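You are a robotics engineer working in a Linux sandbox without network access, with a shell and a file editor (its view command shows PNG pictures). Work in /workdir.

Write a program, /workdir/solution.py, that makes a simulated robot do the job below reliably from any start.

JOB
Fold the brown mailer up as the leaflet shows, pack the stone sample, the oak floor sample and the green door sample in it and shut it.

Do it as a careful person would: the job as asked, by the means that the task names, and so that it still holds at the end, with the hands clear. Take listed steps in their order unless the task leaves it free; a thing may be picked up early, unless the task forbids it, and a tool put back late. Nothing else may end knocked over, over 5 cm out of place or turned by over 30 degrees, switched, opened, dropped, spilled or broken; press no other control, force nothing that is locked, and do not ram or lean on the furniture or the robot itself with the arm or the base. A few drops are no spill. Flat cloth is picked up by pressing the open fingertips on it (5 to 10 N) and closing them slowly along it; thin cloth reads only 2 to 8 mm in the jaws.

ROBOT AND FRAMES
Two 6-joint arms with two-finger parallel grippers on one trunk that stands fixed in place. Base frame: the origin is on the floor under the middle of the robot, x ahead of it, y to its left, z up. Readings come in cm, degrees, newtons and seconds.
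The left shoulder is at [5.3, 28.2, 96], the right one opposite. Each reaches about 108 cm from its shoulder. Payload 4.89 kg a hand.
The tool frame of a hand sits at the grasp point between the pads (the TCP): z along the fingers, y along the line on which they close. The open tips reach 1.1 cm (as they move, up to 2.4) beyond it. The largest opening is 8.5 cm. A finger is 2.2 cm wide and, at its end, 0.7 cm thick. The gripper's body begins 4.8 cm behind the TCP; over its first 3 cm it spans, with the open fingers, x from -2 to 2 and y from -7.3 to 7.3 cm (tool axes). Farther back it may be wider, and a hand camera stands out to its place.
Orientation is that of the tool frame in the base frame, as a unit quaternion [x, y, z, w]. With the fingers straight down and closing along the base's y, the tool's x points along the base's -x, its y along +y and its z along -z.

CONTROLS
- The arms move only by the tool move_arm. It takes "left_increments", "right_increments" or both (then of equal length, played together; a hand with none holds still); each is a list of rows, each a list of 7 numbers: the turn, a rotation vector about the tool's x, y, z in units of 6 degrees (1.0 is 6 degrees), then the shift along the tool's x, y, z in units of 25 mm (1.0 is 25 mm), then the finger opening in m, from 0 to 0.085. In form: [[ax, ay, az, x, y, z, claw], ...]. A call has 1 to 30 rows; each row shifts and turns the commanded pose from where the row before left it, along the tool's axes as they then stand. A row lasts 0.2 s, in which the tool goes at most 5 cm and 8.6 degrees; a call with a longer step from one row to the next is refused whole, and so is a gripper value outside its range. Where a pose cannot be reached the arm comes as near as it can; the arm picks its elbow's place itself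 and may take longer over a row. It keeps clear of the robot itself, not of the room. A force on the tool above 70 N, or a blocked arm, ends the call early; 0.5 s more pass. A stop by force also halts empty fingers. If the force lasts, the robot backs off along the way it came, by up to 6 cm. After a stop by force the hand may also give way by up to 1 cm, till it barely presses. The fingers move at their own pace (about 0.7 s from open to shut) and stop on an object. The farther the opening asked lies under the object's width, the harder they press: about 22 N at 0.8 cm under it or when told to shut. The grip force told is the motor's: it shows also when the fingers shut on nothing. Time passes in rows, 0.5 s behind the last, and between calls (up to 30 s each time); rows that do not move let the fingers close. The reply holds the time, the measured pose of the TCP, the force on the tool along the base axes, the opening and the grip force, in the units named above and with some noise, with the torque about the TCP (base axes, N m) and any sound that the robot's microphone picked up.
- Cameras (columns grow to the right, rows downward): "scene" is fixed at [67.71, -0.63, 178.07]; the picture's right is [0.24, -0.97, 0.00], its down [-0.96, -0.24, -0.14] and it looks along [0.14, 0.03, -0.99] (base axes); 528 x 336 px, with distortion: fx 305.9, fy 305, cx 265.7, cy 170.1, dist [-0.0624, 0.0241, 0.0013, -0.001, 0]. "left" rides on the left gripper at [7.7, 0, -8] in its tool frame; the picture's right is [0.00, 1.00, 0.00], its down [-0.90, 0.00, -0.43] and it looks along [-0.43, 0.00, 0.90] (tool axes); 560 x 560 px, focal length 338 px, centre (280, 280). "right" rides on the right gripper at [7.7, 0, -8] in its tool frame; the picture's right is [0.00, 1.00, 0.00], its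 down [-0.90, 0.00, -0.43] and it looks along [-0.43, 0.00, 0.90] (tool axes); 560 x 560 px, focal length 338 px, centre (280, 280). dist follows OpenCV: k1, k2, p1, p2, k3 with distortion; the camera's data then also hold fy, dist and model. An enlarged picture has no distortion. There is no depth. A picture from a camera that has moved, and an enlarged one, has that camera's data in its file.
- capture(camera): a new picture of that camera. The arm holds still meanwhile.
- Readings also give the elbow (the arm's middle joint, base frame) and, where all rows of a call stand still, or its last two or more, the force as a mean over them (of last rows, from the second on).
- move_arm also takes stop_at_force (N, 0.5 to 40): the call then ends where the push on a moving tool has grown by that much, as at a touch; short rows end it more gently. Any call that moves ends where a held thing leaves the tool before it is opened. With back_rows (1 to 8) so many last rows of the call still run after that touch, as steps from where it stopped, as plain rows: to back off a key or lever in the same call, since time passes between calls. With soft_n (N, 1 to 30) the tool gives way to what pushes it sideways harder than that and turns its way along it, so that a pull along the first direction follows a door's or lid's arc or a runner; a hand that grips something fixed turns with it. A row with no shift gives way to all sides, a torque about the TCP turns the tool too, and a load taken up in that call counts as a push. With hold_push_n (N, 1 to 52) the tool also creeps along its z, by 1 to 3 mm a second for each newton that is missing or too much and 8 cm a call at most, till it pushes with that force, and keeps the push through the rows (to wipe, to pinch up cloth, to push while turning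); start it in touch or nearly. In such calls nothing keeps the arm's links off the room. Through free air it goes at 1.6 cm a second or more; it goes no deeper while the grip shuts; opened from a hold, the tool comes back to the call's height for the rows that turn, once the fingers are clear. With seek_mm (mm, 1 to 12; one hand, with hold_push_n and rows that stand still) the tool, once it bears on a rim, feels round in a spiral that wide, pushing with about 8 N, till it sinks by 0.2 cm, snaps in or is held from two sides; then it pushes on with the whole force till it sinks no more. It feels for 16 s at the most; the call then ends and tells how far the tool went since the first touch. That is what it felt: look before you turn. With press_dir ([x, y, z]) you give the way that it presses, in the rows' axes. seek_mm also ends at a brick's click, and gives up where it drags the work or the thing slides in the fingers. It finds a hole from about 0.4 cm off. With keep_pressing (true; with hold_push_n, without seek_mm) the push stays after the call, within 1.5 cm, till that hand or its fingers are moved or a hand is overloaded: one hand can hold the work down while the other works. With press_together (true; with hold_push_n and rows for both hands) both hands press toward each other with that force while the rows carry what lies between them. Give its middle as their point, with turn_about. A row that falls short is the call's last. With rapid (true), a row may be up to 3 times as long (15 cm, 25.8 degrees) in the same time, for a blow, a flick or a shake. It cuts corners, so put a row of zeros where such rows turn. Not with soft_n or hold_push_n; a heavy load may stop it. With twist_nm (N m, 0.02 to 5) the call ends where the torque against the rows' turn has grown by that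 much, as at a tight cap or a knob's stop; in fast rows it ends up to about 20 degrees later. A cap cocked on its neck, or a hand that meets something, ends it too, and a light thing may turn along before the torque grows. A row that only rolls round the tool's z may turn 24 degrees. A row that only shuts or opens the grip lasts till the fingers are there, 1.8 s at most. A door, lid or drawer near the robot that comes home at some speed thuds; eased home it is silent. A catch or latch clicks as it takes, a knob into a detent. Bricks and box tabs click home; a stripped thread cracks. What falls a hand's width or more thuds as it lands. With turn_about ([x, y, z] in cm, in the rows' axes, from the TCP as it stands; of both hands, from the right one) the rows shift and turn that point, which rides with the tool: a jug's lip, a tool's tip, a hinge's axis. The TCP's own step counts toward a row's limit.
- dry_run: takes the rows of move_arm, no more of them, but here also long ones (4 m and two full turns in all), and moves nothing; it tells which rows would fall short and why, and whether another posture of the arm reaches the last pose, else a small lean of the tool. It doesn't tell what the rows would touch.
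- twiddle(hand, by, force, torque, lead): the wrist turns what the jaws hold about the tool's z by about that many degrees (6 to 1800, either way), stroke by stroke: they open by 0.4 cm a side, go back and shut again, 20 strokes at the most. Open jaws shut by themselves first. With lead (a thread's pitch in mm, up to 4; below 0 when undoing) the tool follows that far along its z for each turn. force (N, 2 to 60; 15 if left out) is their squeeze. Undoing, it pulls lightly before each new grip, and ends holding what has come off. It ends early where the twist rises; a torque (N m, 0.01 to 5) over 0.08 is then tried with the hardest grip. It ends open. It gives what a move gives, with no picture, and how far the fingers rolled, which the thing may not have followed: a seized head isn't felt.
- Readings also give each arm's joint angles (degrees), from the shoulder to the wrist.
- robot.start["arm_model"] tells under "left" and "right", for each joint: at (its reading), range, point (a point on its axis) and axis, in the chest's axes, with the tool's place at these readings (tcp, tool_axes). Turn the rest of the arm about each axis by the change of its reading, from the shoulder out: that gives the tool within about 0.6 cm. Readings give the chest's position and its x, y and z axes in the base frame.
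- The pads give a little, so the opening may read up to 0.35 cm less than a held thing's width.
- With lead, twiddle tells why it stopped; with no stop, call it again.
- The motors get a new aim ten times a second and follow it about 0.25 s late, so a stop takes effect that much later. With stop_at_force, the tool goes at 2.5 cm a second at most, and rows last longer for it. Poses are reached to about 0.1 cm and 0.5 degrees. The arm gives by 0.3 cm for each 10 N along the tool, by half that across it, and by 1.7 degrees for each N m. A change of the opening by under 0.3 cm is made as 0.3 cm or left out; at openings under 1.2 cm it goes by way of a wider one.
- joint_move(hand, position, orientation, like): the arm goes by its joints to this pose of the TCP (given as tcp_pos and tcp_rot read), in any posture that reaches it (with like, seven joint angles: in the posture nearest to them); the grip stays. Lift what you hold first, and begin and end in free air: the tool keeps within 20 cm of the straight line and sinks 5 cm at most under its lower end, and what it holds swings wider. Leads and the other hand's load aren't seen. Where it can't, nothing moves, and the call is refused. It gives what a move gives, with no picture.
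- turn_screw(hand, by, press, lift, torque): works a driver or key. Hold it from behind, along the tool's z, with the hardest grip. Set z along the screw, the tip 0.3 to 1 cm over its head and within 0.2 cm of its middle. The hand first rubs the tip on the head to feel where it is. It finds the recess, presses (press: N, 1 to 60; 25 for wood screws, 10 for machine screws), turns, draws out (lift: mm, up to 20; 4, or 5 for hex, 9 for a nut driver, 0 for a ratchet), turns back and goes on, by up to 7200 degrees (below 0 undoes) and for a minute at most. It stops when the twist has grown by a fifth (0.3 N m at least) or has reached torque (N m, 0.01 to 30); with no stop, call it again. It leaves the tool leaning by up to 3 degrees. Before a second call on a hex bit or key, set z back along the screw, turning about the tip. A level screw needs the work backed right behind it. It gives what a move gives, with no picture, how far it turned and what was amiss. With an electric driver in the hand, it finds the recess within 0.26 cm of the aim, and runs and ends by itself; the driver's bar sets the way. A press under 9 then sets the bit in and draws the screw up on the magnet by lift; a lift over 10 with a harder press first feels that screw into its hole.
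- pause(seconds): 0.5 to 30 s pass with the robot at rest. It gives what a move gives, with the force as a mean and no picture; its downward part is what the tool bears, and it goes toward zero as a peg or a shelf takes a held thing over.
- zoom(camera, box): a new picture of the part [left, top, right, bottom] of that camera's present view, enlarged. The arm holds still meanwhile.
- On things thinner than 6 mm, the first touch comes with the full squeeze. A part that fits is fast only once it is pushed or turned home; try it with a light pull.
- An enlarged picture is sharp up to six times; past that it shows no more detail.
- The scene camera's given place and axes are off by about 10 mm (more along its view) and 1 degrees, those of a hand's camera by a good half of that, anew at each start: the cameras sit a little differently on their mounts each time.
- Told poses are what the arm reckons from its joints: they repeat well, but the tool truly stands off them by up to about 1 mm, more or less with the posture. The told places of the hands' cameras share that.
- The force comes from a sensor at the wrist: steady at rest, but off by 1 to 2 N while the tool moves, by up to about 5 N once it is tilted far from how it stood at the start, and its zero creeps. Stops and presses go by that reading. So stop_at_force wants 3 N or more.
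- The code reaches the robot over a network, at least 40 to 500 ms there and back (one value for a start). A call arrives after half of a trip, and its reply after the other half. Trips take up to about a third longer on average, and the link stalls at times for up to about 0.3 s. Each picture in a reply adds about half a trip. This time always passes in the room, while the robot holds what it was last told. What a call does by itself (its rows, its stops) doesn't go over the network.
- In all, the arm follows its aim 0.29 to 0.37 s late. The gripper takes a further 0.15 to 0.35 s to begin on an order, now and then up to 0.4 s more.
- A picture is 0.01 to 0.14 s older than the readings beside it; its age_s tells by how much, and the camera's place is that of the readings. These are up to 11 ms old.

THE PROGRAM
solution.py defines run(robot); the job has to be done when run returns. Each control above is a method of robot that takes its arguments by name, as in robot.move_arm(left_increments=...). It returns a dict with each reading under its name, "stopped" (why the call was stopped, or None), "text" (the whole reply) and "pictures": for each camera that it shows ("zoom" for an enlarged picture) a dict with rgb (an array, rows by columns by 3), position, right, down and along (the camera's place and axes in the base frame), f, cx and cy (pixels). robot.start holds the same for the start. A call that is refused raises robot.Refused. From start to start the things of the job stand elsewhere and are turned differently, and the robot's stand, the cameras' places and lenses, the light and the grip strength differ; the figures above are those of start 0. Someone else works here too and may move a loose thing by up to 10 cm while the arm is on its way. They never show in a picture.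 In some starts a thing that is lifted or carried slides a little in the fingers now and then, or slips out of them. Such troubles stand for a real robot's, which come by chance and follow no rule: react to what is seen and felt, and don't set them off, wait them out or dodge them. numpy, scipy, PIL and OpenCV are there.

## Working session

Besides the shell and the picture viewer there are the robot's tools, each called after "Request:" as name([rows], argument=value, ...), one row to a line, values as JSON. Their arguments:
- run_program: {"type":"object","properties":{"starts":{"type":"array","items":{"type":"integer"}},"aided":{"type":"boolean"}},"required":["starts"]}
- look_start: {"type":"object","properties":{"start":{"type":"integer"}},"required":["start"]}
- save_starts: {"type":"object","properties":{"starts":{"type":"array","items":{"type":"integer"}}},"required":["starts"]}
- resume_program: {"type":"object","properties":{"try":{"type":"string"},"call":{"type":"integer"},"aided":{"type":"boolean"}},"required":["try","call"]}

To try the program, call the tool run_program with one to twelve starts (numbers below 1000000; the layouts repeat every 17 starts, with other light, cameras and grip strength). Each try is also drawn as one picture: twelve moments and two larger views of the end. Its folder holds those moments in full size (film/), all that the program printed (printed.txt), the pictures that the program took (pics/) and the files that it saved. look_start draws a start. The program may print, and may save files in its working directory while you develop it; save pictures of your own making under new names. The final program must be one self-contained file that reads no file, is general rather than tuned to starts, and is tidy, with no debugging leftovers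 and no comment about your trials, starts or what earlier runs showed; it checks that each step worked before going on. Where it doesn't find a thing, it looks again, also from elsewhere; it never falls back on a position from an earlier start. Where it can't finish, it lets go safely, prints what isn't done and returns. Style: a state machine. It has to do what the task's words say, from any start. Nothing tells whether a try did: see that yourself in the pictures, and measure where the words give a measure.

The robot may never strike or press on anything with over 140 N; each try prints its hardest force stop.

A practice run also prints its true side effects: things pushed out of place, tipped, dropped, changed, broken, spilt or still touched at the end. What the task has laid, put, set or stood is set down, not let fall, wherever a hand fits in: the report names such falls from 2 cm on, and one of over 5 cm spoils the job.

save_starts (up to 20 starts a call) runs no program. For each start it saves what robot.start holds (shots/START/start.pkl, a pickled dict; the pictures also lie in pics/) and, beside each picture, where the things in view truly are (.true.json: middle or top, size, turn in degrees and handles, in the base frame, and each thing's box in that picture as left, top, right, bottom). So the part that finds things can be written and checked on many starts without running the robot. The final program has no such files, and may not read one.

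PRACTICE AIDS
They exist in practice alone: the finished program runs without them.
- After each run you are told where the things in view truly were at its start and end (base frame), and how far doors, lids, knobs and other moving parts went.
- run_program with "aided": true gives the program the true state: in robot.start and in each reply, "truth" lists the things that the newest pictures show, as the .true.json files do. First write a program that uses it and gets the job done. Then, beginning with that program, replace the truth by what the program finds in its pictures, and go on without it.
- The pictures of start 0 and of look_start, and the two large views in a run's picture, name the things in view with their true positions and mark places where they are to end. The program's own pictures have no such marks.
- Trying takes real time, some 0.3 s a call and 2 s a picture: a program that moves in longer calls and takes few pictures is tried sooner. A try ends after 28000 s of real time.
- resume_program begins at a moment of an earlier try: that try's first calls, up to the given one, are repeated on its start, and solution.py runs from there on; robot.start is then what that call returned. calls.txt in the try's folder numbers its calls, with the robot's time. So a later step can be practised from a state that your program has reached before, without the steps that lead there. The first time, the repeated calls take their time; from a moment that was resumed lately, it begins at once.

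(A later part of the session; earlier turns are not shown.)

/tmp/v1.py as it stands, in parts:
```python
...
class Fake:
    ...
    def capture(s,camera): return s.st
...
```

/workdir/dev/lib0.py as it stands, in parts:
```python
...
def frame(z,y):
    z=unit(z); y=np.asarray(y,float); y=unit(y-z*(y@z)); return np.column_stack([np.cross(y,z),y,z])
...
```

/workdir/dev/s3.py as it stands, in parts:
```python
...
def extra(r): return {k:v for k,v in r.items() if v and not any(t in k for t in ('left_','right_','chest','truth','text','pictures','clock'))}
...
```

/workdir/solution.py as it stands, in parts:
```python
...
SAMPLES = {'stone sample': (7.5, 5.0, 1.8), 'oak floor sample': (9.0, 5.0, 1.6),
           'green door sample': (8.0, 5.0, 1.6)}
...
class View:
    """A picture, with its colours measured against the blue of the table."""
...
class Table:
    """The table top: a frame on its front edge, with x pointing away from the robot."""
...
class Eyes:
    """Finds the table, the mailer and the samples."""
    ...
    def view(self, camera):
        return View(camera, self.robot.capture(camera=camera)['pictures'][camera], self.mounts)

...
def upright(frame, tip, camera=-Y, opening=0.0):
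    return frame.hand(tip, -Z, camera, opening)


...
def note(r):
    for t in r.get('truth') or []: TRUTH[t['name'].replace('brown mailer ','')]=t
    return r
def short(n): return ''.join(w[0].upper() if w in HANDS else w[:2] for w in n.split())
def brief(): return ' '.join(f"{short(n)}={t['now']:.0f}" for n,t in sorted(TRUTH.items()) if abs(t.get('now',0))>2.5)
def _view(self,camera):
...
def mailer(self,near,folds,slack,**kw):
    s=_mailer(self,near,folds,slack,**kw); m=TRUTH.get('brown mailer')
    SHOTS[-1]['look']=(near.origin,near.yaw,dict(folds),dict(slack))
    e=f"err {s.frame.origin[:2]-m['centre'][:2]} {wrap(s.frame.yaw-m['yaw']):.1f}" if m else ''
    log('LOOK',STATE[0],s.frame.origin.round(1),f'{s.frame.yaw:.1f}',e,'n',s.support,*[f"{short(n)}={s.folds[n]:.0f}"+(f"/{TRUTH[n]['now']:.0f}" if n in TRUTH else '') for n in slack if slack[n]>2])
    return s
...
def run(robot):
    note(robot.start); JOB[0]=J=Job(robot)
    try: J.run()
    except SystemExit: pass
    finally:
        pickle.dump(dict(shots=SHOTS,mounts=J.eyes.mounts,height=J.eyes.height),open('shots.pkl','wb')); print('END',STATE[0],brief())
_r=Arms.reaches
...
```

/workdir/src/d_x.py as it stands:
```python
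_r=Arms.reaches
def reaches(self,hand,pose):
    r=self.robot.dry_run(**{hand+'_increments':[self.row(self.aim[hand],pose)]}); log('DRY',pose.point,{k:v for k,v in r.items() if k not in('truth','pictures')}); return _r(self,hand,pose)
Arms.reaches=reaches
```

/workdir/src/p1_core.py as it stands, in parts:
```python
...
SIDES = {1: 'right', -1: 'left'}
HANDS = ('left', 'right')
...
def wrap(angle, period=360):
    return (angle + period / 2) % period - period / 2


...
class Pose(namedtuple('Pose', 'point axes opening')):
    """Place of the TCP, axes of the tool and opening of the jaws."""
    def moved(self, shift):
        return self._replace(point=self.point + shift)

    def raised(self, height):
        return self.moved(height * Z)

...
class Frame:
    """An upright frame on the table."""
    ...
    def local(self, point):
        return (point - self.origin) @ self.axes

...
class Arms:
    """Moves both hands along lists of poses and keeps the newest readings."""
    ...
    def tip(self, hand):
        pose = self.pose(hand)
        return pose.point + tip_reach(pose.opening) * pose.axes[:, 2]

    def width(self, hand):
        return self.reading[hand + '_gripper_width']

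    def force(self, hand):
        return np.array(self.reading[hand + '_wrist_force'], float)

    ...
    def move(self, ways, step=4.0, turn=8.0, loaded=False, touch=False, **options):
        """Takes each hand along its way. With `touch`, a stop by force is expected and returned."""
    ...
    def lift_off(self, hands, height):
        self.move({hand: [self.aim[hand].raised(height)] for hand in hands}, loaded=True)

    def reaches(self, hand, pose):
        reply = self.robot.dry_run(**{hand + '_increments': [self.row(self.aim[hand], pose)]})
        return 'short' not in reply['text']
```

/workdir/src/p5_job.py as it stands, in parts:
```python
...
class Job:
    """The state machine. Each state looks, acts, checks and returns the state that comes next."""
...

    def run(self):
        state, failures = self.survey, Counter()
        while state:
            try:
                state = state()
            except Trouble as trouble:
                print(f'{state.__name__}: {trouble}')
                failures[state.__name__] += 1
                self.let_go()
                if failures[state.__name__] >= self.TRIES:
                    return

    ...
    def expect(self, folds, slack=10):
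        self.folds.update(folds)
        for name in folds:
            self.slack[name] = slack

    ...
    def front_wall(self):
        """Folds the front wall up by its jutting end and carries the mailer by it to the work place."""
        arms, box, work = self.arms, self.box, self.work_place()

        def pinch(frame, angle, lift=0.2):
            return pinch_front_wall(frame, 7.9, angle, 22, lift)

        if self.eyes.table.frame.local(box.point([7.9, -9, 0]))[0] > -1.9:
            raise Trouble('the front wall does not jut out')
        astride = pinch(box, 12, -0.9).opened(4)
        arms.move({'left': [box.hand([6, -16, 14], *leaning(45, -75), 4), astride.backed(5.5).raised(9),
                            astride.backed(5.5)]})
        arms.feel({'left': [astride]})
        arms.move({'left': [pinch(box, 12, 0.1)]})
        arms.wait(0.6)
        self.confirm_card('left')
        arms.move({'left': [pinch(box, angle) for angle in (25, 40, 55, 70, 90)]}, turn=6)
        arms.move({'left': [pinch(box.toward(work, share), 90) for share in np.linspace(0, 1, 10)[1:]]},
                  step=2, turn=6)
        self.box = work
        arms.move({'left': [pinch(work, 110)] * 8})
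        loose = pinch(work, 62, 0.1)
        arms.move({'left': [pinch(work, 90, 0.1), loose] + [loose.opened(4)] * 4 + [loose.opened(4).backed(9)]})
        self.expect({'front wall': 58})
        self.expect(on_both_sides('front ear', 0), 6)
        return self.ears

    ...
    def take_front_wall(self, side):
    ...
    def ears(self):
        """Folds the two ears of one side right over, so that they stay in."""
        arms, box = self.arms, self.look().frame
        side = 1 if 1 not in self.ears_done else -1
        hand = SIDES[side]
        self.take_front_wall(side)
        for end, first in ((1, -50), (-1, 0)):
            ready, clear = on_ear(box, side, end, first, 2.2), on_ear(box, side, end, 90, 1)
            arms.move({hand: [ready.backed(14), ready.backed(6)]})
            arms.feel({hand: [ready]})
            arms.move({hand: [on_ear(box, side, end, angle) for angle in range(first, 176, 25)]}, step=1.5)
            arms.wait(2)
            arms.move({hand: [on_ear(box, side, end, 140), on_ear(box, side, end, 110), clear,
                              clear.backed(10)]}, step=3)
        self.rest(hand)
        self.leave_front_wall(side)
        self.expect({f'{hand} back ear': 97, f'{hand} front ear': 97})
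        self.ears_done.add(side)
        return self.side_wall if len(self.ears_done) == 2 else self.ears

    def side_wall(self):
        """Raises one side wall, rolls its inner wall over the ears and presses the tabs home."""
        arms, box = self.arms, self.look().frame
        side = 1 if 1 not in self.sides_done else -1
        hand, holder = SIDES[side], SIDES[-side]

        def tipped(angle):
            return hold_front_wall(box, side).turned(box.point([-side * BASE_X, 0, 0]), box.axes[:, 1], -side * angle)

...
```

```bash
cd /workdir; head -5 runs/039_start14/calls.txt | cut -c1-150; tail -3 runs/039_start14/calls.txt | cut -c1-150
cat > src/d_log.py <<'EOF'
# ===== dev hooks =====
import pickle, traceback, io, base64, zlib
np.set_printoptions(precision=2, suppress=True, linewidth=220)
TRUTH={}; SHOTS=[]; LOG=open('log.txt','w'); STATE=['']; NCALL=[0]; LASTB={}
STOP_AT=None; RESUME=None
def log(*a): print(*a,file=LOG,flush=True)
def note(r):
    for t in r.get('truth') or []: TRUTH[t['name'].replace('brown mailer ','')]=t
    return r
def short(n): return ''.join(w[0].upper() if w in HANDS else w[:2] for w in n.split())
def brief(): return ' '.join(f"{short(n)}={t['now']:.0f}" for n,t in sorted(TRUTH.items()) if abs(t.get('now',0))>2.5)
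def changed():
    out=[]
    for n,t in sorted(TRUTH.items()):
        if 'now' in t:
            if abs(t['now']-LASTB.get(n,0))>1.5: LASTB[n]=t['now']; out.append(f"{short(n)}={t['now']:.0f}")
        elif n in SAMPLES:
            v=np.array([*t['centre'],t['yaw']/10])
            if np.abs(v-LASTB.setdefault(n,v)).max()>.4: LASTB[n]=v; out.append(f"{n[:3]}@{t['centre']}{t['yaw']:.0f}")
    return ' '.join(out)
def vec(v,p=1): return '['+' '.join(f'{x+0:.{p}f}'.replace('-0.0','0').replace('.0','') if p else str(int(round(x))) for x in v)+']'
class Counting:
    def __init__(s,r): s.r=r; s.start=r.start; s.Refused=r.Refused
    def __getattr__(s,n):
        def f(**k):
            NCALL[0]+=1; return note(getattr(s.r,n)(**k))
        return f
def _view(self,camera):
    r=self.robot.capture(camera=camera); p=r['pictures'][camera]
    SHOTS.append(dict(state=STATE[0],camera=camera,call=NCALL[0],truth=dict(TRUTH),picture={**p,'rgb':cv2.imencode('.png',p['rgb'])[1]}))
    return View(camera,p,self.mounts)
Eyes.view=_view
_call=Arms.call
def call(self,control,**kw):
    _call(self,control,**kw); r=self.reading; J=JOB[0]
    where=[f for f in traceback.extract_stack() if f.name in vars(Job)][-1]
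    B=J.box or Frame([0,0,74],0); hs=[h for h in HANDS if h+'_increments' in kw]
    m=TRUTH.get('brown mailer'); d=''
    if m:
        o=B.local(np.array(m['centre']))[:2]; a=wrap(m['yaw']-B.yaw); v=np.array([*o,a/5])
        if np.abs(v-LASTB.get('box',99)).max()>.15: LASTB['box']=v; d=f"box{vec(o)}{a:.0f}"
    log(f"#{NCALL[0]} {r['clock']:.0f}s {where.name[:9]}:{where.lineno}",*[f"{h[0]}{vec(B.local(self.tip(h)))}F{vec(self.force(h)@B.axes,0)}w{self.width(h)}" for h in hs],d,changed(),r['stopped'] or '',r.get('heard') or '')
Arms.call=call
_mailer=Eyes.mailer
def mailer(self,near,folds,slack,**kw):
    s=_mailer(self,near,folds,slack,**kw); m=TRUTH.get('brown mailer')
    SHOTS[-1]['look']=(near.origin,near.yaw,dict(folds),dict(slack))
    e=f"err {vec(s.frame.origin[:2]-m['centre'][:2])} {wrap(s.frame.yaw-m['yaw']):.1f}" if m else ''
    log('LOOK',STATE[0],vec(s.frame.origin[:2]),f'{s.frame.yaw:.1f}',e,'n',s.support,*[f"{short(n)}={s.folds[n]:.0f}"+(f"/{TRUTH[n]['now']:.0f}" if n in TRUTH else '') for n in slack if slack[n]>2 and (n not in TRUTH or abs(s.folds[n]-TRUTH[n]['now'])>4)])
    return s
Eyes.mailer=mailer
_shows=Eyes.shows
def shows(self,*a,**k):
    v=_shows(self,*a,**k); log('SHOWS',traceback.extract_stack()[-2].name,f'{v:.2f}'); return v
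Eyes.shows=shows
_cal=Eyes.calibrate
def cal(self,views,frame):
    s=_cal(self,views,frame); m=TRUTH.get('brown mailer')
    log('CAL',s.frame.origin,round(s.frame.yaw,1),s.support,m and (m['centre'],m['yaw']),'edge',self.table.frame.origin[0].round(2),round(self.table.frame.yaw,1)); return s
Eyes.calibrate=cal
_sam=Eyes.samples
def sam(self,view,mailer):
    f=_sam(self,view,mailer)
    log('SAMPLES',view.camera,*[f"{n[:3]} {vec(p.origin[:2])}"+(f" err {vec(p.origin[:2]-TRUTH[n]['centre'][:2])} {wrap(p.yaw-TRUTH[n]['yaw'],180):.0f}" if n in TRUTH else '') for n,p in f.items()]); return f
Eyes.samples=sam
JOB=[None]
class _P(pickle.Pickler):
    def persistent_id(s,o):
        if isinstance(o,type) and globals().get(o.__name__) is o and o.__module__==Job.__module__: return o.__name__
        if isinstance(o,Counting): return 'robot'
class _U(pickle.Unpickler):
    def persistent_load(s,n): return JOB[0].arms.robot if n=='robot' else globals()[n]
def flat(o):
    if isinstance(o,Frame): return ('@F',o.origin,o.yaw)
    if isinstance(o,Pose): return ('@P',*o)
    if isinstance(o,Table): return ('@T',flat({k:v for k,v in vars(o).items()}))
    if isinstance(o,dict): return {k:flat(v) for k,v in o.items()}
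    return o
def unflat(o):
    if isinstance(o,tuple) and o and isinstance(o[0],str):
        if o[0]=='@F': return Frame(*o[1:])
        if o[0]=='@P': return Pose(*o[1:])
        if o[0]=='@T': t=Table.__new__(Table); vars(t).update(unflat(o[1])); return t
    if isinstance(o,dict): return {k:unflat(v) for k,v in o.items()}
    return o
def snapshot(J,name):
    d=dict(name=name,n=NCALL[0],job={k:v for k,v in vars(J).items() if k not in('arms','eyes') and not callable(v)},eyes={k:v for k,v in vars(J.eyes).items() if k not in('robot','views')},aim=J.arms.aim,truth=TRUTH)
    open(f'state_{NCALL[0]}.txt','w').write(base64.b64encode(zlib.compress(pickle.dumps(flat(d)))).decode())
def _wrap(name):
    f=getattr(Job,name)
    def g(self):
        STATE[0]=name; log('STATE',name,f'#{NCALL[0]}'); snapshot(self,name)
        if name==STOP_AT: raise SystemExit
        try: return f(self)
        except Trouble as t: log('TROUBLE',t); raise
    g.__name__=name; setattr(Job,name,g)
for _n in STATE_NAMES: _wrap(_n)
def run(robot):
    note(robot.start); JOB[0]=J=Job(Counting(robot)); first=[]
    if RESUME:
        d=unflat(pickle.loads(zlib.decompress(base64.b64decode(RESUME))))
        vars(J).update(d['job']); vars(J.eyes).update(d['eyes']); J.arms.aim=d['aim']; NCALL[0]=d['n']; TRUTH.update(d['truth']); note(robot.start)
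        first=[getattr(J,d['name'])]
    try: J.run(*first)
    except SystemExit: pass
    finally:
        pickle.dump(dict(shots=SHOTS,mounts=J.eyes.mounts,height=J.eyes.height,table=flat(J.eyes.table)),open('shots.pkl','wb')); log('END',STATE[0],brief())
EOF
python3 - <<'EOF'
import re
p='/workdir/src/d_log.py'; s=open(p).read()
s=re.sub(r"class _P\(.*?globals\(\)\[n\]\n","",s,flags=re.S)
s=s.replace("for _n in STATE_NAMES:","for _n in [n for n in 'survey clear_table align back_wall front_wall ears side_wall pack shut fetch wings close inspect'.split() if hasattr(Job,n)]:")
open(p,'w').write(s)
EOF
rm src/d_x.py
cat > src/mk.sh <<'EOF'
#!/bin/bash
# mk.sh            clean build
# mk.sh dev [statefile|-] [STOP_AT] [extra.py]
cd /workdir/src; cat p?_*.py > ../solution.py
if [ "$1" = dev ]; then cat d_log.py >> ../solution.py
  if [ -n "$2" ] && [ "$2" != - ]; then echo "RESUME='$(cat /workdir/runs/$2)'" >> ../solution.py; fi
  if [ -n "$3" ] && [ "$3" != - ]; then echo "STOP_AT='$3'" >> ../solution.py; fi
  if [ -n "$4" ]; then cat "$4" >> ../solution.py; fi
fi
python3 -m py_compile ../solution.py; python3 -m pyflakes ../solution.py 2>/dev/null | head
EOF
cat > dev/lg <<'EOF'
#!/bin/bash
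# lg RUN [from] [to]: lines by call number; without numbers a digest
f=$(ls -d /workdir/runs/$1* | head -1)/log.txt
if [ -z "$2" ]; then grep -E '^(STATE|TROUBLE|CAL|END|SHOWS|NOTE)|click|thud|force|left the' $f | cut -c1-170 | tr '\n' ';' | sed 's/STATE //g'; echo
else awk -v a=$2 -v b=${3:-9999} '/^#/{n=substr($1,2)+0} n>=a&&n<=b' $f | cut -c1-200; fi
EOF
chmod +x dev/lg
python3 - <<'EOF'
p='/workdir/src/p5_job.py'; s=open(p).read()
s=s.replace("""    def run(self):
        state, failures = self.survey, Counter()""","""    def run(self, state=None):
        state, failures = state or self.survey, Counter()""")
s=s.replace("self.expect({'front wall': 58})","self.expect({'front wall': 58}, 1.5)")
s=s.replace("""        for end, first in ((1, -50), (-1, 0)):""","""        for end, first, last in ((1, -50, 166), (-1, 0, 172)):""")
s=s.replace("for angle in range(first, 176, 25)]}, step=1.5)","for angle in np.linspace(first, last, 9)]},\n                      step=1.5)")
s=s.replace("""        self.take_front_wall(side)
        outside = beside""","""        self.take_front_wall(side)
        if not self.sides_done:
            self.right_back_wall(side)
        outside = beside""")
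s=s.replace("""    def side_wall(self):""","""    def right_back_wall(self, side):
        \"\"\"Presses a back ear down onto the base, which pulls the back wall upright.\"\"\"
        arms, hand = self.arms, SIDES[side]
        above = upright(self.box, [9.25 * side, 2.4, 7])
        arms.move({hand: [above.moved(9 * Z + 6 * side * self.box.axes[:, 0]), above.raised(3), above]}, step=3)
        arms.move({hand: [above.raised(-1.6)]}, step=0.4, touch=True, stop_at_force=7)
        arms.lift_off([hand], 6)

    def side_wall(self):""")
open(p,'w').write(s)
p='/workdir/src/p1_core.py'; s=open(p).read()
s=s.replace("return 'short' not in reply['text']","return 'every row is in reach' in reply['text']")
open(p,'w').write(s)
EOF
src/mk.sh dev
```

```text
1 1.1 s move_arm
2 1.1 s capture
3 5.2 s move_arm
4 5.3 s capture
5 5.5 s capture
169 317.6 s move_arm
170 320.2 s move_arm
171 321.8 s move_arm
```

Request:
run_program(starts=[14,3], aided=true)

```text
start 14: the program ran to its end; ended at 523 s after 282 calls; force stops 0; side effects: none; picture: runs/040_start14/film.png
truly, at the start (base frame, cm): brown mailer middle [88.9, 8.2, 74.1], turned 101.0 degrees; stone sample middle [67.0, 38.3, 74.9], turned 35.0 degrees; brown mailer inside top [88.5, 8.1, 74.3], turned 101.0 degrees; oak floor sample middle [72.9, -37.1, 74.8], turned 125.0 degrees; green door sample middle [77.8, 42.3, 74.8], turned 27.0 degrees; brown mailer left lid wing middle [72.9, -6.3, 74.1], turned to 0.0 degrees (shut 90.0, open 0.0); brown mailer tuck flap middle [62.2, 2.8, 74.1], turned to -0.0 degrees (shut 90.0, open 0.0); brown mailer lid middle [70.8, 4.5, 74.1], turned to -0.0 degrees (shut 90.0, open 0.0); brown mailer right lid wing middle [68.6, 15.3, 74.1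], turned to 0.0 degrees (shut 90.0, open 0.0); brown mailer left back ear middle [82.3, -5.7, 74.1], turned to 0.0 degrees (shut 90.0, open 0.0); brown mailer right back ear middle [77.5, 18.3, 74.1], turned to 0.0 degrees (shut 90.0, open 0.0); brown mailer right inner wall middle [85.0, 27.7, 74.1], turned to 0.0 degrees (shut 90.0, open 0.0); brown mailer right wall top middle [85.7, 24.3, 74.1], turned to 0.0 degrees (shut 90.0, open 0.0); brown mailer right outer wall middle [86.3, 20.9, 74.1], turned to 0.0 degrees (shut 90.0, open 0.0); brown mailer back wall middle [79.8, 6.3, 74.1], turned to -0.0 degrees (shut 90.0, open 0.0); brown mailer left inner wall middle [92.8, -11.4, 74.1], turned to 0.0 degrees (shut 90.0, open 0.0)
truly, at the end (base frame, cm): brown mailer left wall top middle [66.8, 12.5, 80.4], turned to 93.1 degrees (shut 90.0, open 0.0); brown mailer left outer wall middle [66.8, 12.8, 77.3], turned to 89.6 degrees (shut 90.0, open 0.0); brown mailer left lid wing middle [66.8, 11.1, 77.9], turned to 103.3 degrees (shut 90.0, open 0.0); brown mailer left inner wall middle [66.8, 12.1, 77.3], turned to 86.3 degrees (shut 90.0, open 0.0); brown mailer right wall top middle [67.2, -6.6, 80.5], turned to 89.2 degrees (shut 90.0, open 0.0); brown mailer right outer wall middle [67.2, -6.9, 77.3], turned to 89.6 degrees (shut 90.0, open 0.0)
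truly, parts that move: brown mailer left lid wing turns from 90 (shut) to 0 (open) degrees: 0 at the start, -2.7 to 172 on the way, 103.3 at the end; brown mailer tuck flap turns from 90 (shut) to 0 (open) degrees: -0 at the start, -2.8 to 113.1 on the way, 88.4 at the end; brown mailer lid turns from 90 (shut) to 0 (open) degrees: -0 at the start, -38.9 to 91.2 on the way, 91.2 at the end; brown mailer right lid wing turns from 90 (shut) to 0 (open) degrees: 0 at the start, 0 to 172 on the way, 97.1 at the end; brown mailer left back ear turns from 90 (shut) to 0 (open) degrees: 0 at the start, -78.9 to 162.7 on the way, 89.5 at the end; brown mailer right back ear turns from 90 (shut) to 0 (open) degrees: 0 at the start, -78.9 to 162.3 on the way, 89.5 at the end; brown mailer right inner wall turns from 90 (shut) to 0 (open) degrees: 0 at the start, 0 to 110.2 on the way, 90.2 at the end; brown mailer right wall top turns from 90 (shut) to 0 (open) degrees: 0 at the start, 0 to 91.1 on the way, 89.2 at the end

start 3: the program ran to its end; ended at 30 s after 19 calls; force stops 0; side effects: none; picture: runs/040_start3/film.png
truly, at the start (base frame, cm): brown mailer middle [78.9, -15.4, 74.1], turned 26.0 degrees; stone sample middle [64.4, 20.1, 74.9], turned 92.0 degrees; brown mailer inside top [78.8, -15.0, 74.3], turned 26.0 degrees; oak floor sample middle [85.8, -35.0, 74.8], turned -10.0 degrees; green door sample middle [89.7, 20.4, 74.8], turned -28.0 degrees; brown mailer left inner wall middle [61.0, -24.0, 74.1], turned to 0.0 degrees (shut 90.0, open 0.0); brown mailer left wall top middle [64.1, -22.5, 74.1], turned to 0.0 degrees (shut 90.0, open 0.0); brown mailer tuck flap middle [67.2, 9.2, 74.1], turned to -0.0 degrees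 (shut 90.0, open 0.0); brown mailer left outer wall middle [67.2, -21.0, 74.1], turned to 0.0 degrees (shut 90.0, open 0.0); brown mailer left front ear middle [71.9, -28.9, 74.1], turned to -0.0 degrees (shut 90.0, open 0.0); brown mailer left back ear middle [63.9, -12.4, 74.1], turned to 0.0 degrees (shut 90.0, open 0.0); brown mailer left lid wing middle [61.0, -3.4, 74.1], turned to 0.0 degrees (shut 90.0, open 0.0); brown mailer lid middle [71.0, 1.3, 74.1], turned to -0.0 degrees (shut 90.0, open 0.0); brown mailer front wall middle [82.9, -23.8, 74.1], turned to 0.0 degrees (shut 90.0, open 0.0); brown mailer right lid wing middle [80.9, 6.1, 74.1], turned to 0.0 degrees (shut 90.0, open 0.0); brown mailer back wall middle [74.9, -7.0, 74.1], turned to -0.0 degrees (shut 90.0, open 0.0)
truly, at the end (base frame, cm): brown mailer middle [78.9, -15.4, 74.1], turned 26.0 degrees; stone sample middle [68.6, 26.1, 74.9], turned 97.0 degrees; brown mailer inside top [78.8, -15.0, 74.3], turned 26.0 degrees; oak floor sample middle [85.8, -35.0, 74.8], turned -10.0 degrees; green door sample middle [89.7, 20.4, 74.8], turned -28.0 degrees; brown mailer tuck flap middle [67.2, 9.2, 74.1], turned to -0.0 degrees (shut 90.0, open 0.0); brown mailer lid middle [71.0, 1.3, 74.1], turned to -0.0 degrees (shut 90.0, open 0.0); brown mailer right lid wing middle [80.9, 6.1, 74.1], turned to 0.0 degrees (shut 90.0, open 0.0); brown mailer left lid wing middle [61.0, -3.4, 74.1], turned to 0.0 degrees (shut 90.0, open 0.0); brown mailer back wall middle [74.9, -7.0, 74.1], turned to -0.0 degrees (shut 90.0, open 0.0); brown mailer right back ear middle [86.0, -1.8, 74.1], turned to 0.0 degrees (shut 90.0, open 0.0); brown mailer left back ear middle [63.9, -12.4, 74.1], turned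 to 0.0 degrees (shut 90.0, open 0.0); brown mailer right outer wall middle [90.7, -9.8, 74.1], turned to 0.0 degrees (shut 90.0, open 0.0); brown mailer left inner wall middle [61.0, -24.0, 74.1], turned to 0.0 degrees (shut 90.0, open 0.0); brown mailer right wall top middle [93.8, -8.3, 74.1], turned to 0.0 degrees (shut 90.0, open 0.0); brown mailer left outer wall middle [67.2, -21.0, 74.1], turned to 0.0 degrees (shut 90.0, open 0.0)
truly, parts that move: brown mailer left inner wall turns from 90 (shut) to 0 (open) degrees: 0 at the start, 0 to 0 on the way, 0 at the end; brown mailer left wall top turns from 90 (shut) to 0 (open) degrees: 0 at the start, 0 to 0 on the way, 0 at the end; brown mailer tuck flap turns from 90 (shut) to 0 (open) degrees: -0 at the start, -0 to -0 on the way, -0 at the end; brown mailer left outer wall turns from 90 (shut) to 0 (open) degrees: 0 at the start, 0 to 0 on the way, 0 at the end; brown mailer left front ear turns from 90 (shut) to 0 (open) degrees: -0 at the start, -0 to -0 on the way, -0 at the end; brown mailer left back ear turns from 90 (shut) to 0 (open) degrees: 0 at the start, 0 to 0 on the way, 0 at the end; brown mailer left lid wing turns from 90 (shut) to 0 (open) degrees: 0 at the start, 0 to 0 on the way, 0 at the end; brown mailer lid turns from 90 (shut) to 0 (open) degrees: -0 at the start, -0 to -0 on the way, -0 at the end
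clear_table: the stone sample was missed
```

View /workdir/runs/040_start14/film.png

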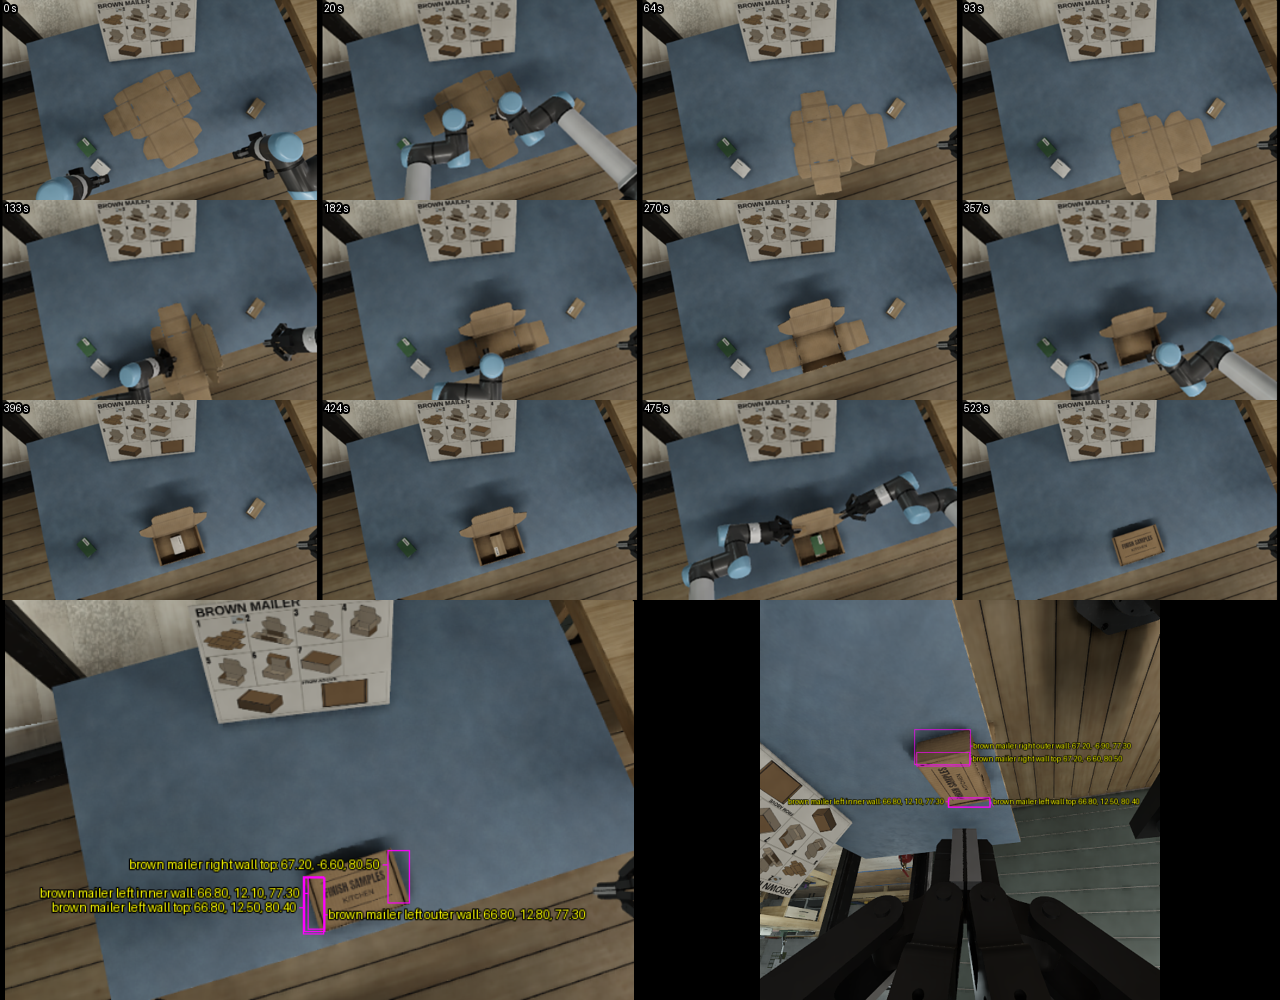

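```bash
cd /workdir; dev/lg 040_start14; dev/lg 040_start14 152 190; echo; dev/lg 040_start3 1 | tail -14
```

```text
survey #0;CAL [88.67  8.06 74.14] 101.5 1373 ([88.9, 8.2, 74.1], 101.0) edge 56.89 0.0;clear_table #12;align #13;back_wall #67;front_wall #91;ears #99;ears #119;side_wall #139;#149 285s right_bac:1108 r[9.2 2.4 6.2]F[0 1 0]w0.0  bawa=82 stopped in row 5 (right hand): the force on the tool changed by as much as was asked; the commanded pose now ;#163 309s side_wall:1138 r[9.4 0 6.5]F[0 -5 25]w0.0  bawa=88 Rinwa=90 Rouwa=90 Rwato=89  click, click;side_wall #167;#188 355s side_wall:1138 l[-9.4 0 6.4]F[0 -7 27]w0.0  bawa=89 Linwa=86 Lwato=94  click, click;pack #192;#207 388s set_down:966 l[0 0.6 0.8]F[0 1 0]w4.99  sto@[67.2, 2.8, 75.2]0 stopped in row 5 (left hand): the force on the tool changed by as much as was asked; the commande;pack #210;#225 417s set_down:966 r[0 0.5 2.6]F[0 0 1]w4.99  oak@[66.9, 2.8, 76.9]-179 stopped in row 5 (right hand): the force on the tool changed by as much as was asked; the comm;pack #228;#243 444s set_down:966 l[0 0.6 4.1]F[0 0 1]w4.99  gre@[67.2, 2.8, 78.5]0 stopped in row 5 (left hand): the force on the tool changed by as much as was asked; the commande;shut #246;END shut bawa=91 frwa=89 Lbaea=90 Lfrea=90 Linwa=86 Lliwi=103 Louwa=90 Lwato=93 li=91 Rbaea=90 Rfrea=90 Rinwa=90 Rliwi=97 Rouwa=90 Rwato=89 tufl=88;
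#152 289s side_wall:1125 r[20.7 0 3.7]F[-1 0 0]w0.0  Rouwa=3  
#153 291s side_wall:1126 l[-6 -6.2 3]F[-1 0 2]w0.29 r[16.2 -0.1 9.3]F[-1 0 0]w0.0  Louwa=1 Rinwa=7 Rouwa=56 Rwato=8  
#154 294s side_wall:1128 r[13.2 0 11.1]F[1 1 0]w4.99  Rouwa=87  
#155 297s side_wall:1129 r[8.3 0 7.2]F[0 0 2]w4.99  Rinwa=12 Rouwa=90 Rwato=70  
#156 298s side_wall:1130 r[8.2 0 3.3]F[-1 1 2]w4.99  bawa=84 Rinwa=46 Rwato=88  
#157 300s side_wall:1132 r[8.5 0 2.5]F[-2 -1 0]w3.55  Rbaea=89 Rfrea=90 Rinwa=58 Rouwa=88 Rwato=91  
#158 302s side_wall:1132 r[9.1 0 2.6]F[-4 0 0]w2.09 box[0.1 0]-0 Rinwa=72  
#159 303s side_wall:1132 r[9.5 0 2.7]F[-1 0 2]w0.91  Rinwa=110 Rwato=70  
#160 305s side_wall:1135 r[9.5 -0.1 9.3]F[0 1 0]w4.01  Rinwa=104 Rwato=75  
#161 306s side_wall:1136 r[9.5 -0.1 9.2]F[0 1 0]w0.0    
#162 307s side_wall:1137 r[9.5 0 7.3]F[0 0 0]w0.0    
#163 309s side_wall:1138 r[9.4 0 6.5]F[0 -5 25]w0.0  bawa=88 Rinwa=90 Rouwa=90 Rwato=89  click, click
#164 310s side_wall:1139 r[9.4 0 11.3]F[0 1 0]w0.0    
#165 312s side_wall:1140 r[20.1 -4 18]F[0 1 0]w0.0    
#166 315s rest:812 r[33.7 -12.1 36.1]F[-2 0 1]w0.0    
#167 317s leave_fro:1080 l[-6 -6.1 15]F[0 1 0]w3.48    
STATE side_wall #167
#168 320s rest:812 l[-28 -11.9 36]F[-1 2 -2]w0.0 r[33.7 -12.1 36]F[-2 0 0]w0.0    
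LOOK side_wall [66.7 2.7] -90.1 err [-0.2 -0.1] -0.1 n 645 Lbaea=96/91
#172 324s take_fron:1071 r[5.9 -6.2 7.8]F[0 0 0]w4.97 box[-0.1 0.2]0   
#173 326s take_fron:1072 r[6 -6.2 3.3]F[0 0 1]w4.97    
#174 328s take_fron:1073 r[6 -6.2 3]F[0 1 1]w0.29 box[-0.1 0]0   
#175 329s take_fron:1075 r[6 -6.2 3]F[0 2 3]w0.29    
#176 333s side_wall:1124 l[-26.6 0 3]F[-1 2 -2]w0.0 r[6.8 -6.1 3.7]F[-1 0 -1]w0.29 box[0.2 0]0   
#177 334s side_wall:1125 l[-20.7 -0.1 3.8]F[-2 2 -2]w0.0  Louwa=4 Lwato=2  
#178 336s side_wall:1126 l[-16.3 0 9.5]F[-2 1 -2]w0.0 r[6 -6.1 3.1]F[1 1 0]w0.29 box[-0.1 0.1]-1 Linwa=7 Louwa=57 Lwato=8  
#179 339s side_wall:1128 l[-13.2 0 11.2]F[-1 0 0]w4.99  Louwa=87  
#180 342s side_wall:1129 l[-8.3 0 7.1]F[0 0 2]w5.04 box[-0.1 0.1]0 Linwa=13 Louwa=90 Lwato=71  
#181 343s side_wall:1130 l[-8.3 0.1 3.2]F[1 0 2]w5.04  Linwa=33 Lwato=99  
#182 344s side_wall:1132 l[-8.5 0 2.6]F[3 0 0]w3.55  Linwa=46  
#183 346s side_wall:1132 l[-9.1 0.1 2.6]F[3 0 0]w2.21  Lfrea=90 Linwa=63  
#184 348s side_wall:1132 l[-9.6 0 2.7]F[-1 1 3]w0.91  Linwa=108 Lwato=72  
#185 350s side_wall:1135 l[-9.4 -0.1 9.3]F[0 0 0]w4.01  Linwa=100 Lwato=79  
#186 352s side_wall:1136 l[-9.4 -0.1 9.2]F[0 0 0]w0.0    
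#187 353s side_wall:1137 l[-9.5 0 7.3]F[0 0 0]w0.0    
#188 355s side_wall:1138 l[-9.4 0 6.4]F[0 -7 27]w0.0  bawa=89 Linwa=86 Lwato=94  click, click
#189 356s side_wall:1139 l[-9.5 0 11.2]F[0 1 -1]w0.0    
#190 357s side_wall:1140 l[-20 -4 18]F[0 0 0]w0.0    

#1 2s survey:849 l[52.4 20.1 31.9]F[0 -1 0]w0.0 r[55.8 -32 33.5]F[0 0 0]w0.0 box[78.9 -15.4]26   
#3 7s survey:854 l[-14.4 19.5 30.1]F[1 0 0]w0.0 r[-3.2 -2.6 29.8]F[1 0 0]w0.0 box[0 -1]-1   
#6 12s survey:854 l[7.8 20.2 30]F[-1 0 0]w0.0 r[-16.4 15.1 30]F[0 0 0]w0.0    
#9 16s rest:812 l[-1 51.4 35.9]F[-1 1 1]w0.0 r[-28.8 -3.8 36.1]F[-1 1 -1]w0.0    
CAL [ 79.   -15.22  74.26] 25.8 1258 ([78.9, -15.4, 74.1], 26.0) edge 57.03 0.4
STATE clear_table #12
SAMPLES scene gre [89.5 20.5] err [-0.2 0.1] 0 oak [86 -34.7] err [0.2 0.3] 1 sto [64.4 20.2] err [0 0.1] -2
#15 23s pick:932 l[2.2 38.3 12.9]F[0 0 0]w8.51 box[-0.2 -0.1]0   
SAMPLES left sto [64.4 20] err [0 -0.1] -2
#17 25s pick:943 l[2.2 38.1 3.9]F[0 0 0]w7.64  sto@[67.7, 24.9, 74.9]97  
#18 27s pick:944 l[2.3 38 1.1]F[0 -1 0]w7.64  sto@[68.6, 26.1, 74.9]97  
#19 30s pick:945 l[2.3 38 0.1]F[0 0 0]w0.0    
TROUBLE the stone sample was missed
END clear_table 
```

```bash
cd /workdir; dev/lg 040_start14 99 151 | grep -E "bawa|STATE|right_bac" | cut -c1-150; echo; dev/lg 040_start14 246 | cut -c1-170
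```

```text
STATE ears #99
#110 193s ears:1092 r[5.1 4 1.9]F[0 -1 2]w0.0  bawa=83 Rbaea=162  
STATE ears #119
#129 237s ears:1091 l[-9.6 11.7 3.4]F[-7 4 4]w0.0 box[0 0]-1 bawa=90 Lliwi=-3 li=-28  
#130 242s ears:1092 l[-5.1 3.9 1.8]F[-1 1 -2]w0.0 box[-0.1 0.1]0 bawa=84 Lbaea=163 Lliwi=-1 li=-19  
#131 244s ears:1094  bawa=80  
STATE side_wall #139
#148 283s right_bac:1107 r[9.1 2.3 7.1]F[0 0 0]w0.0    
#149 285s right_bac:1108 r[9.2 2.4 6.2]F[0 1 0]w0.0  bawa=82 stopped in row 5 (right hand): the force on the tool changed by as much as was asked; the
#150 286s right_bac:1109 r[9.2 2.4 12.1]F[0 0 0]w0.0    

#246 448s pack:1159 l[-17.9 -4.9 18.1]F[0 1 0]w4.97    
STATE shut #246
#247 451s rest:812 l[-28.1 -11.8 36.2]F[-1 2 -2]w0.0 r[33.7 -11.8 36.1]F[-2 -1 0]w0.0    
LOOK shut [66.6 2.8] -90.0 err [-0.2 -0.1] -0.0 n 697
#251 455s shut:1184 l[-12 8.4 13.9]F[-2 4 -3]w8.47 r[12.1 8.6 13.9]F[-4 -1 1]w8.47    
#252 457s shut:1186 l[-10.9 8.3 13.3]F[-2 4 -3]w0.29 r[11 8.4 13.4]F[-4 -1 0]w0.29    
#253 461s fold_wing:1168 l[-7.6 6.5 13.9]F[-1 1 0]w0.31 box[0.1 0]0 Lliwi=119  
#254 463s fold_wing:1169    
#255 468s fold_wing:1171 l[-14.1 7.3 13.9]F[-1 4 -2]w4.01 box[-0.1 0.1]0 Lliwi=64 li=-18  
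#256 470s fold_wing:1174 l[-8.6 7.3 13.9]F[-3 4 -3]w4.01  Lliwi=103  
#257 471s fold_wing:1175 l[-5.6 7.9 13.7]F[-2 2 -1]w1.61  Lliwi=160  
#258 473s fold_wing:1176 l[-5.7 8.3 13.5]F[-1 2 -2]w0.77  Lliwi=172  
#259 475s fold_wing:1177    
#260 479s fold_wing:1168 r[7.5 6.6 14.1]F[-3 0 2]w0.31 box[0.1 0.1]0 Rliwi=120  
#261 481s fold_wing:1169    
#262 486s fold_wing:1171 r[14.2 7.2 13.9]F[-4 -1 0]w4.01 box[0 0.2]1 Rliwi=63  
#263 488s fold_wing:1174 r[8.7 7.2 13.8]F[-3 -1 1]w4.01  Rliwi=98  
#264 490s fold_wing:1175 r[5.9 7.9 13.6]F[-1 1 -1]w1.68 box[-0.1 0]0 Rliwi=155  
#265 492s fold_wing:1176 r[5.6 8.3 13.5]F[-1 1 0]w0.77  Rliwi=172  
#266 494s fold_wing:1177    
#267 496s shut:1192 r[12.7 7.1 13.9]F[-4 -1 0]w4.08  Rliwi=97  
#268 499s shut:1193 r[20 -2.1 26.1]F[0 0 0]w0.0 box[-0.1 0.1]1   
#269 502s shut:1194 l[-5.7 0.8 11.7]F[0 4 -2]w0.77  bawa=91 li=42  
#270 504s shut:1195 r[-2 -2.8 19.3]F[0 0 0]w0.0    
#271 508s shut:1199 l[-5.7 0.3 10.9]F[0 8 -5]w0.77 r[-2 -5.1 9.4]F[0 -4 2]w0.0 box[-0.1 0.5]2 li=50 tufl=113  
#272 509s shut:1199 l[-5.7 -0.8 9]F[1 9 -2]w0.77 r[-2 -5.8 7]F[0 -4 1]w0.0  li=66  
#273 511s shut:1202 r[0 -2 10.7]F[0 1 3]w0.0  tufl=103  
#274 514s shut:1203 l[-12.8 -0.8 9.2]F[0 5 -4]w1.39 box[-0.2 0.4]1 Lliwi=103  
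#275 516s shut:1204 r[0 -2.8 7]F[0 -1 2]w0.0  li=88 tufl=91  
#276 517s shut:1205 r[0 -2.8 6.4]F[2 -2 10]w0.0  li=91 tufl=88  
#277 518s shut:1206 r[-0.1 -2.8 16]F[1 0 0]w0.0    
#278 520s shut:1207 l[-16.7 -0.7 19.2]F[0 5 -4]w1.39    
#279 523s rest:812 l[-28 -11.9 36.1]F[0 1 -3]w0.0 r[33.7 -11.7 36.1]F[-2 -1 0]w0.0    
LOOK shut [66.8 2.9] -88.8 err [-0.2 -0.1] 0.2 n 800
END shut bawa=91 frwa=89 Lbaea=90 Lfrea=90 Linwa=86 Lliwi=103 Louwa=90 Lwato=93 li=91 Rbaea=90 Rfrea=90 Rinwa=90 Rliwi=97 Rouwa=90 Rwato=89 tufl=88
```

```bash
cd /workdir; cat dev/geom.py | cut -c1-220; cat /tmp/pre.py | cut -c1-200; head -c 1500 /tmp/c3.py
```

```text
import cv2,pickle
def _mir(p): return [(-x,y) for x,y in p]
PAN={}
def _add(n,parent,pt,ax,poly): PAN[n]=(parent,np.array([*pt,.15]),np.array([*ax,0.]),np.array(poly,float))
_add('base',None,(0,0),(1,0),[(-9.8,-6.15),(9.8,-6.15),(9.8,6.15),(-9.8,6.15)])
_add('front','base',(0,-6.15),(-1,0),[(-9.5,-6.15),(9.5,-6.15),(9.5,-12.4),(-9.5,-12.4)])
_add('back','base',(0,6.15),(1,0),[(-9.5,6.15),(9.5,6.15),(9.5,12.46),(-9.5,12.46)])
_add('lid','back',(0,12.46),(1,0),[(-8.72,12.46),(8.72,12.46),(8.72,24.43),(-8.72,24.43)])
_add('tuck','lid',(0,24.43),(1,0),[(-8.2,24.43),(8.2,24.43),(8.2,28.3),(7.6,29.6),(6.4,30.1),(-6.4,30.1),(-7.6,29.6),(-8.2,28.3)])
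for s in (1,-1):
    m=(lambda p:p) if s>0 else _mir
    ear=[(9.5,6.35),(14.7,6.35),(15.1,6.75),(15.1,10.6),(13.1,11.9),(9.5,12.2)]
    _add(f'bear{s}','back',(9.5*s,0),(0,-s),m(ear))
    _add(f'fear{s}','front',(9.5*s,0),(0,-s),m([(x,-y) for x,y in ear]))
    _add(f'outer{s}','base',(9.82*s,0),(0,-s),m([(9.82,-6.2),(16.13,-6.2),(16.13,6.2),(9.82,6.2)]))
    _add(f'top{s}',f'outer{s}',(16.13*s,0),(0,-s),m([(16.13,-6.2),(16.8,-6.2),(16.8,6.2),(16.13,6.2)]))
    _add(f'inner{s}',f'top{s}',(16.8*s,0),(0,-s),m([(16.8,-5.85),(22.8,-5.55),(22.8,5.55),(16.8,5.85)]))
    _add(f'wing{s}','lid',(8.72*s,0),(0,-s),m([(8.72,12.7),(10,12.95),(11.3,13.85),(12.7,15.45),(13.97,17.95),(13.97,21.75),(8.72,23.55)]))
def panel_frames(ang):
    T={}
    for n,(par,pt,ax,poly) in PAN.items():
        R,t=T[par] if par else (np.eye(3),np.zeros(3))
        Q=rodr(ax,np.radians(ang.get(n,0))); T[n]=(R@Q,R@(pt-Q@pt)+t)
    return T
def _box(x,y,z,d=.45):
    g=[np.linspace(a,b,max(2,int((b-a)/d)+2)) for a,b in (x,y,z)]
    P=np.stack(np.meshgrid(*g),-1).reshape(-1,3)
    return P[(np.isin(P[:,0],x))|(np.isin(P[:,1],y))|(np.isin(P[:,2],z))]
def _link(a,b,r,hx):
    a=np.array(a);b=np.array(b);n=int(np.linalg.norm(b-a)/.5)+2
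    return np.array([[x,*(a+(b-a)*t+r*np.array([np.cos(u),np.sin(u)]))] for t in np.linspace(0,1,n) for u in np.arange(8)*np.pi/4 for x in (-hx,0,hx)])
def _cyl(a,b,r):
    a=np.array(a,float);b=np.array(b,float);z=unit(b-a);R=frame(z,[1,.3,.1] if abs(z[0])<.8 else [0,1,0])
    return np.array([a+(b-a)*t+R@[r*np.cos(u),r*np.sin(u),0] for t in np.linspace(0,1,int(np.linalg.norm(b-a)/1.2)+2) for u in np.arange(18)*np.pi/9])
_G={}
def gripper(w):
    w=round(w*5)/5
    if w not in _G:
        y=w/2+.75; z=6.09+np.sqrt(5.75**2-(y-1.32)**2); q=np.arcsin((3.7)/5.75)-np.arcsin((y-1.32)/5.75)
        dr=(3.06+3.15*np.cos(q)+.41*np.sin(q),5.49+3.15*np.sin(q)-.41*np.cos(q))
        pad=_box((-1.1,1.1),(w/2,w/2+.75),(z+.7,z+4.45))
        lk=np.vstack([_link((y+.2,z+1.2),(y+1.8,z-.65),.55,1.35),_link((y+1.8,z-.65),dr,.55,1.35),_link(dr,(3.06,5.49),.55,1.35),_link((1.32,6.09),(y,z),.55,1.95)])
        body=np.vstack([_box((-2,2),(-3.7,3.7),(4.2,7.6),.8),_cyl([0,0,-14],[0,0,4.2],3.8),_box((-5.3,-3),(-1.5,1.5),(2.2,5.8),.8)])
        cam=np.vstack([_box((6.2,9.7),(-1.6,1.6),(2.6,5.9),.8),_cyl([3.7,0,2],[7,0,4],.5)])
        o=np.array([0,0,13.95]); f=np.array([1,-1,1])
        _G[w]={'pad':np.vstack([pad,pad*f])-o,'link':np.vstack([lk,lk*f])-o,'body':body-o,'cam':cam-o}
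    return _G[w]
def arm_points(C,pose,q):
    p,R,w=pose; d={k:v@R.T+p for k,v in gripper(w).items()}
    _,_,P,Ax=C.fk(q); wc=p-24.2*R[:,2]; u=unit(P[4]-wc); v=unit(P[3]-P[4])
    d['wrist']=np.vstack([_cyl(wc-4.5*u,P[4]+5*u,4.3),_cyl(P[4],P[3]+5*v,4.5),_cyl(P[2],P[3],4.5)])
    return d
def poly_dist(P,poly):
    a=poly;b=np.roll(poly,-1,0);e=b-a
    t=np.clip(((P[:,None,:2]-a)*e).sum(-1)/(e*e).sum(-1),0,1)
    d=np.linalg.norm(P[:,None,:2]-a-t[...,None]*e,axis=-1).min(1)
    cr=e[:,0]*(P[:,None,1]-a[:,1])-e[:,1]*(P[:,None,0]-a[:,0])
    d[(cr>=0).all(1)|(cr<=0).all(1)]=0
    return np.hypot(d,P[:,2]-.15)-.15
from scipy.spatial import cKDTree
_st=pickle.load(open('/workdir/shots/0/start.pkl','rb')); CH={h:Chain(_st,h) for h in H}
def best_q(C,p,R):
    out=[]
    for j6 in (-120,0,120):
        q=C.q0.copy(); q[5]=j6; q,e=C.ik(p,R,q,80); out.append((e>.05,abs(q[5]),e,q))
    o=min(out,key=lambda o:o[:3]); return o[3],o[2]
def check(name,B,edge,seq,lim=1.0,draw=None):
    """seq: list of (angles, {hand: pose})"""
    worst={};qs={};Q={h:[] for h in H};ims=[]
    def put(k,d,i):
        if d<lim and d<worst.get(k,(9,))[0]: worst[k]=(round(float(d),2),i)
    for i,(ang,poses) in enumerate(seq):
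        T=panel_frames(ang);pts={}
        for h,pose in poses.items():
            qs[h],e=CH[h].ik(*pose[:2],qs[h],60) if h in qs else best_q(CH[h],*pose[:2])
            Q[h].append(qs[h])
            if e>.05: put(h+' UNREACH',-e,i)
            P=CH[h].fk(qs[h])[2]; put(h+' BODY',min(max(P[4][0]-27,84-P[4][2]),155-qs[h][2]),i)
            pts[h]={k:(v-B.o)@B.R for k,v in arm_points(CH[h],pose,qs[h]).items()}
            for k,P in pts[h].items():
                Wd=P@B.R.T+B.o; dt=np.hypot(np.maximum(edge-Wd[:,0],0),np.maximum(np.maximum(P[:,2],-4-P[:,2]),0))+np.where(Wd[:,0]>edge,np.minimum(P[:,2],0),0)
                if k!='pad': put(f'{h[0]}.{k}-table',dt.min(),i)
                for n,(R,t) in T.items():
                    L=(P-t)@R; m=np.abs(L[:,2])<lim+.4
                    if m.any(): put(f'{h[0]}.{k}-{n}',poly_dist(L[m],PAN[n][3]).min(),i)
        if len(pts)==2:
            for k,P in pts['left'].items():
                tr=cKDTree(P)
                for k2,P2 in pts['right'].items(): put(f'L.{k}-R.{k2}',tr.query(P2)[0].min()-1,i)
        if draw and i in draw:
            row=[]
            for u,v in (([1,0,0],[0,1,0]),([1,0,0],[0,0,1]),([0,1,0],[0,0,1])):
                im=np.full((300,420,3),255,np.uint8); f=lambda P:np.c_[210+8*P@u,(170 if v[1] else 260)-8*P@v].astype(int)
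                for h in pts:
                    for P in pts[h].values():
                        a=f(P);a=a[(a>=0).all(1)&(a<[420,300]).all(1)];im[a[:,1],a[:,0]]=(200,0,0) if h=='left' else (0,140,0)
                for n,(R,t) in T.items(): cv2.polylines(im,[f(np.c_[PAN[n][3],np.full(len(PAN[n][3]),.15)]@R.T+t)],True,(0,0,200))
                row.append(im)
            ims.append(np.hstack(row))
    print(name,worst)
    for h in H:
        if Q[h]: a=np.array(Q[h]); print('    ',h,'elbow>=%.0f J4 %.0f..%.0f J5 %.0f..%.0f J6 %.0f..%.0f'%(a[:,2].min(),a[:,3].min(),a[:,3].max(),a[:,4].min(),a[:,4].max(),a[:,5].min(),a[:,5].max()))
    if ims: cv2.imwrite('/tmp/a.png',np.vstack(ims))
import os; os.chdir('/workdir/dev')
for f in ('lib0.py','paths.py','geom.py','s1.py','s2.py'): exec(open(f).read())
def interp(ps,k=4):
    out=[]
    for a,b in zip(ps,ps[1:]):
        rv=Rot.from_matrix(a[1].T@b[1]).as_rotvec()
        out+=[(a[0]+(b[0]-a[0])*t,a[1]@Rot.from_rotvec(rv*t).as_matrix(),b[2]) for t in np.arange(k)/k]
    return out+[ps[-1]]
exec(open('/tmp/pre.py').read())
for f in '3567': exec(open(f's{f}.py').read())
a={'back':90,'front':90,'wing-1':175,'wing1':98}
for s in (1,-1): a.update({f'{k}{s}':90 for k in ('fear','bear','outer','top','inner')})
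for c,e in (([67,4],57),([73.5,0],67)):
  B=Box(c,-90)
  check('swing',B,e,[({**a,'lid':90-b},{'left':held(B,-1,b)}) for b in range(108,21,-10)],lim=1.5)
  check('tuck',B,e,[({**a,'lid':90-b,'tuck':p},{'right':tuck_pose(B,1,b,p,d),'left':held(B,-1,b)}) for b,p,d in TK],lim=1.5)
  check('top',B,e,[({**a,'lid':68,'tuck':100},{'right':on_lid(B,1,22,10,0,0,L=20,az=-90),'left':fork(B,-1,x,1.4,.6,22)}) for x in (-3,-1,1,4)],lim=1.5)
```

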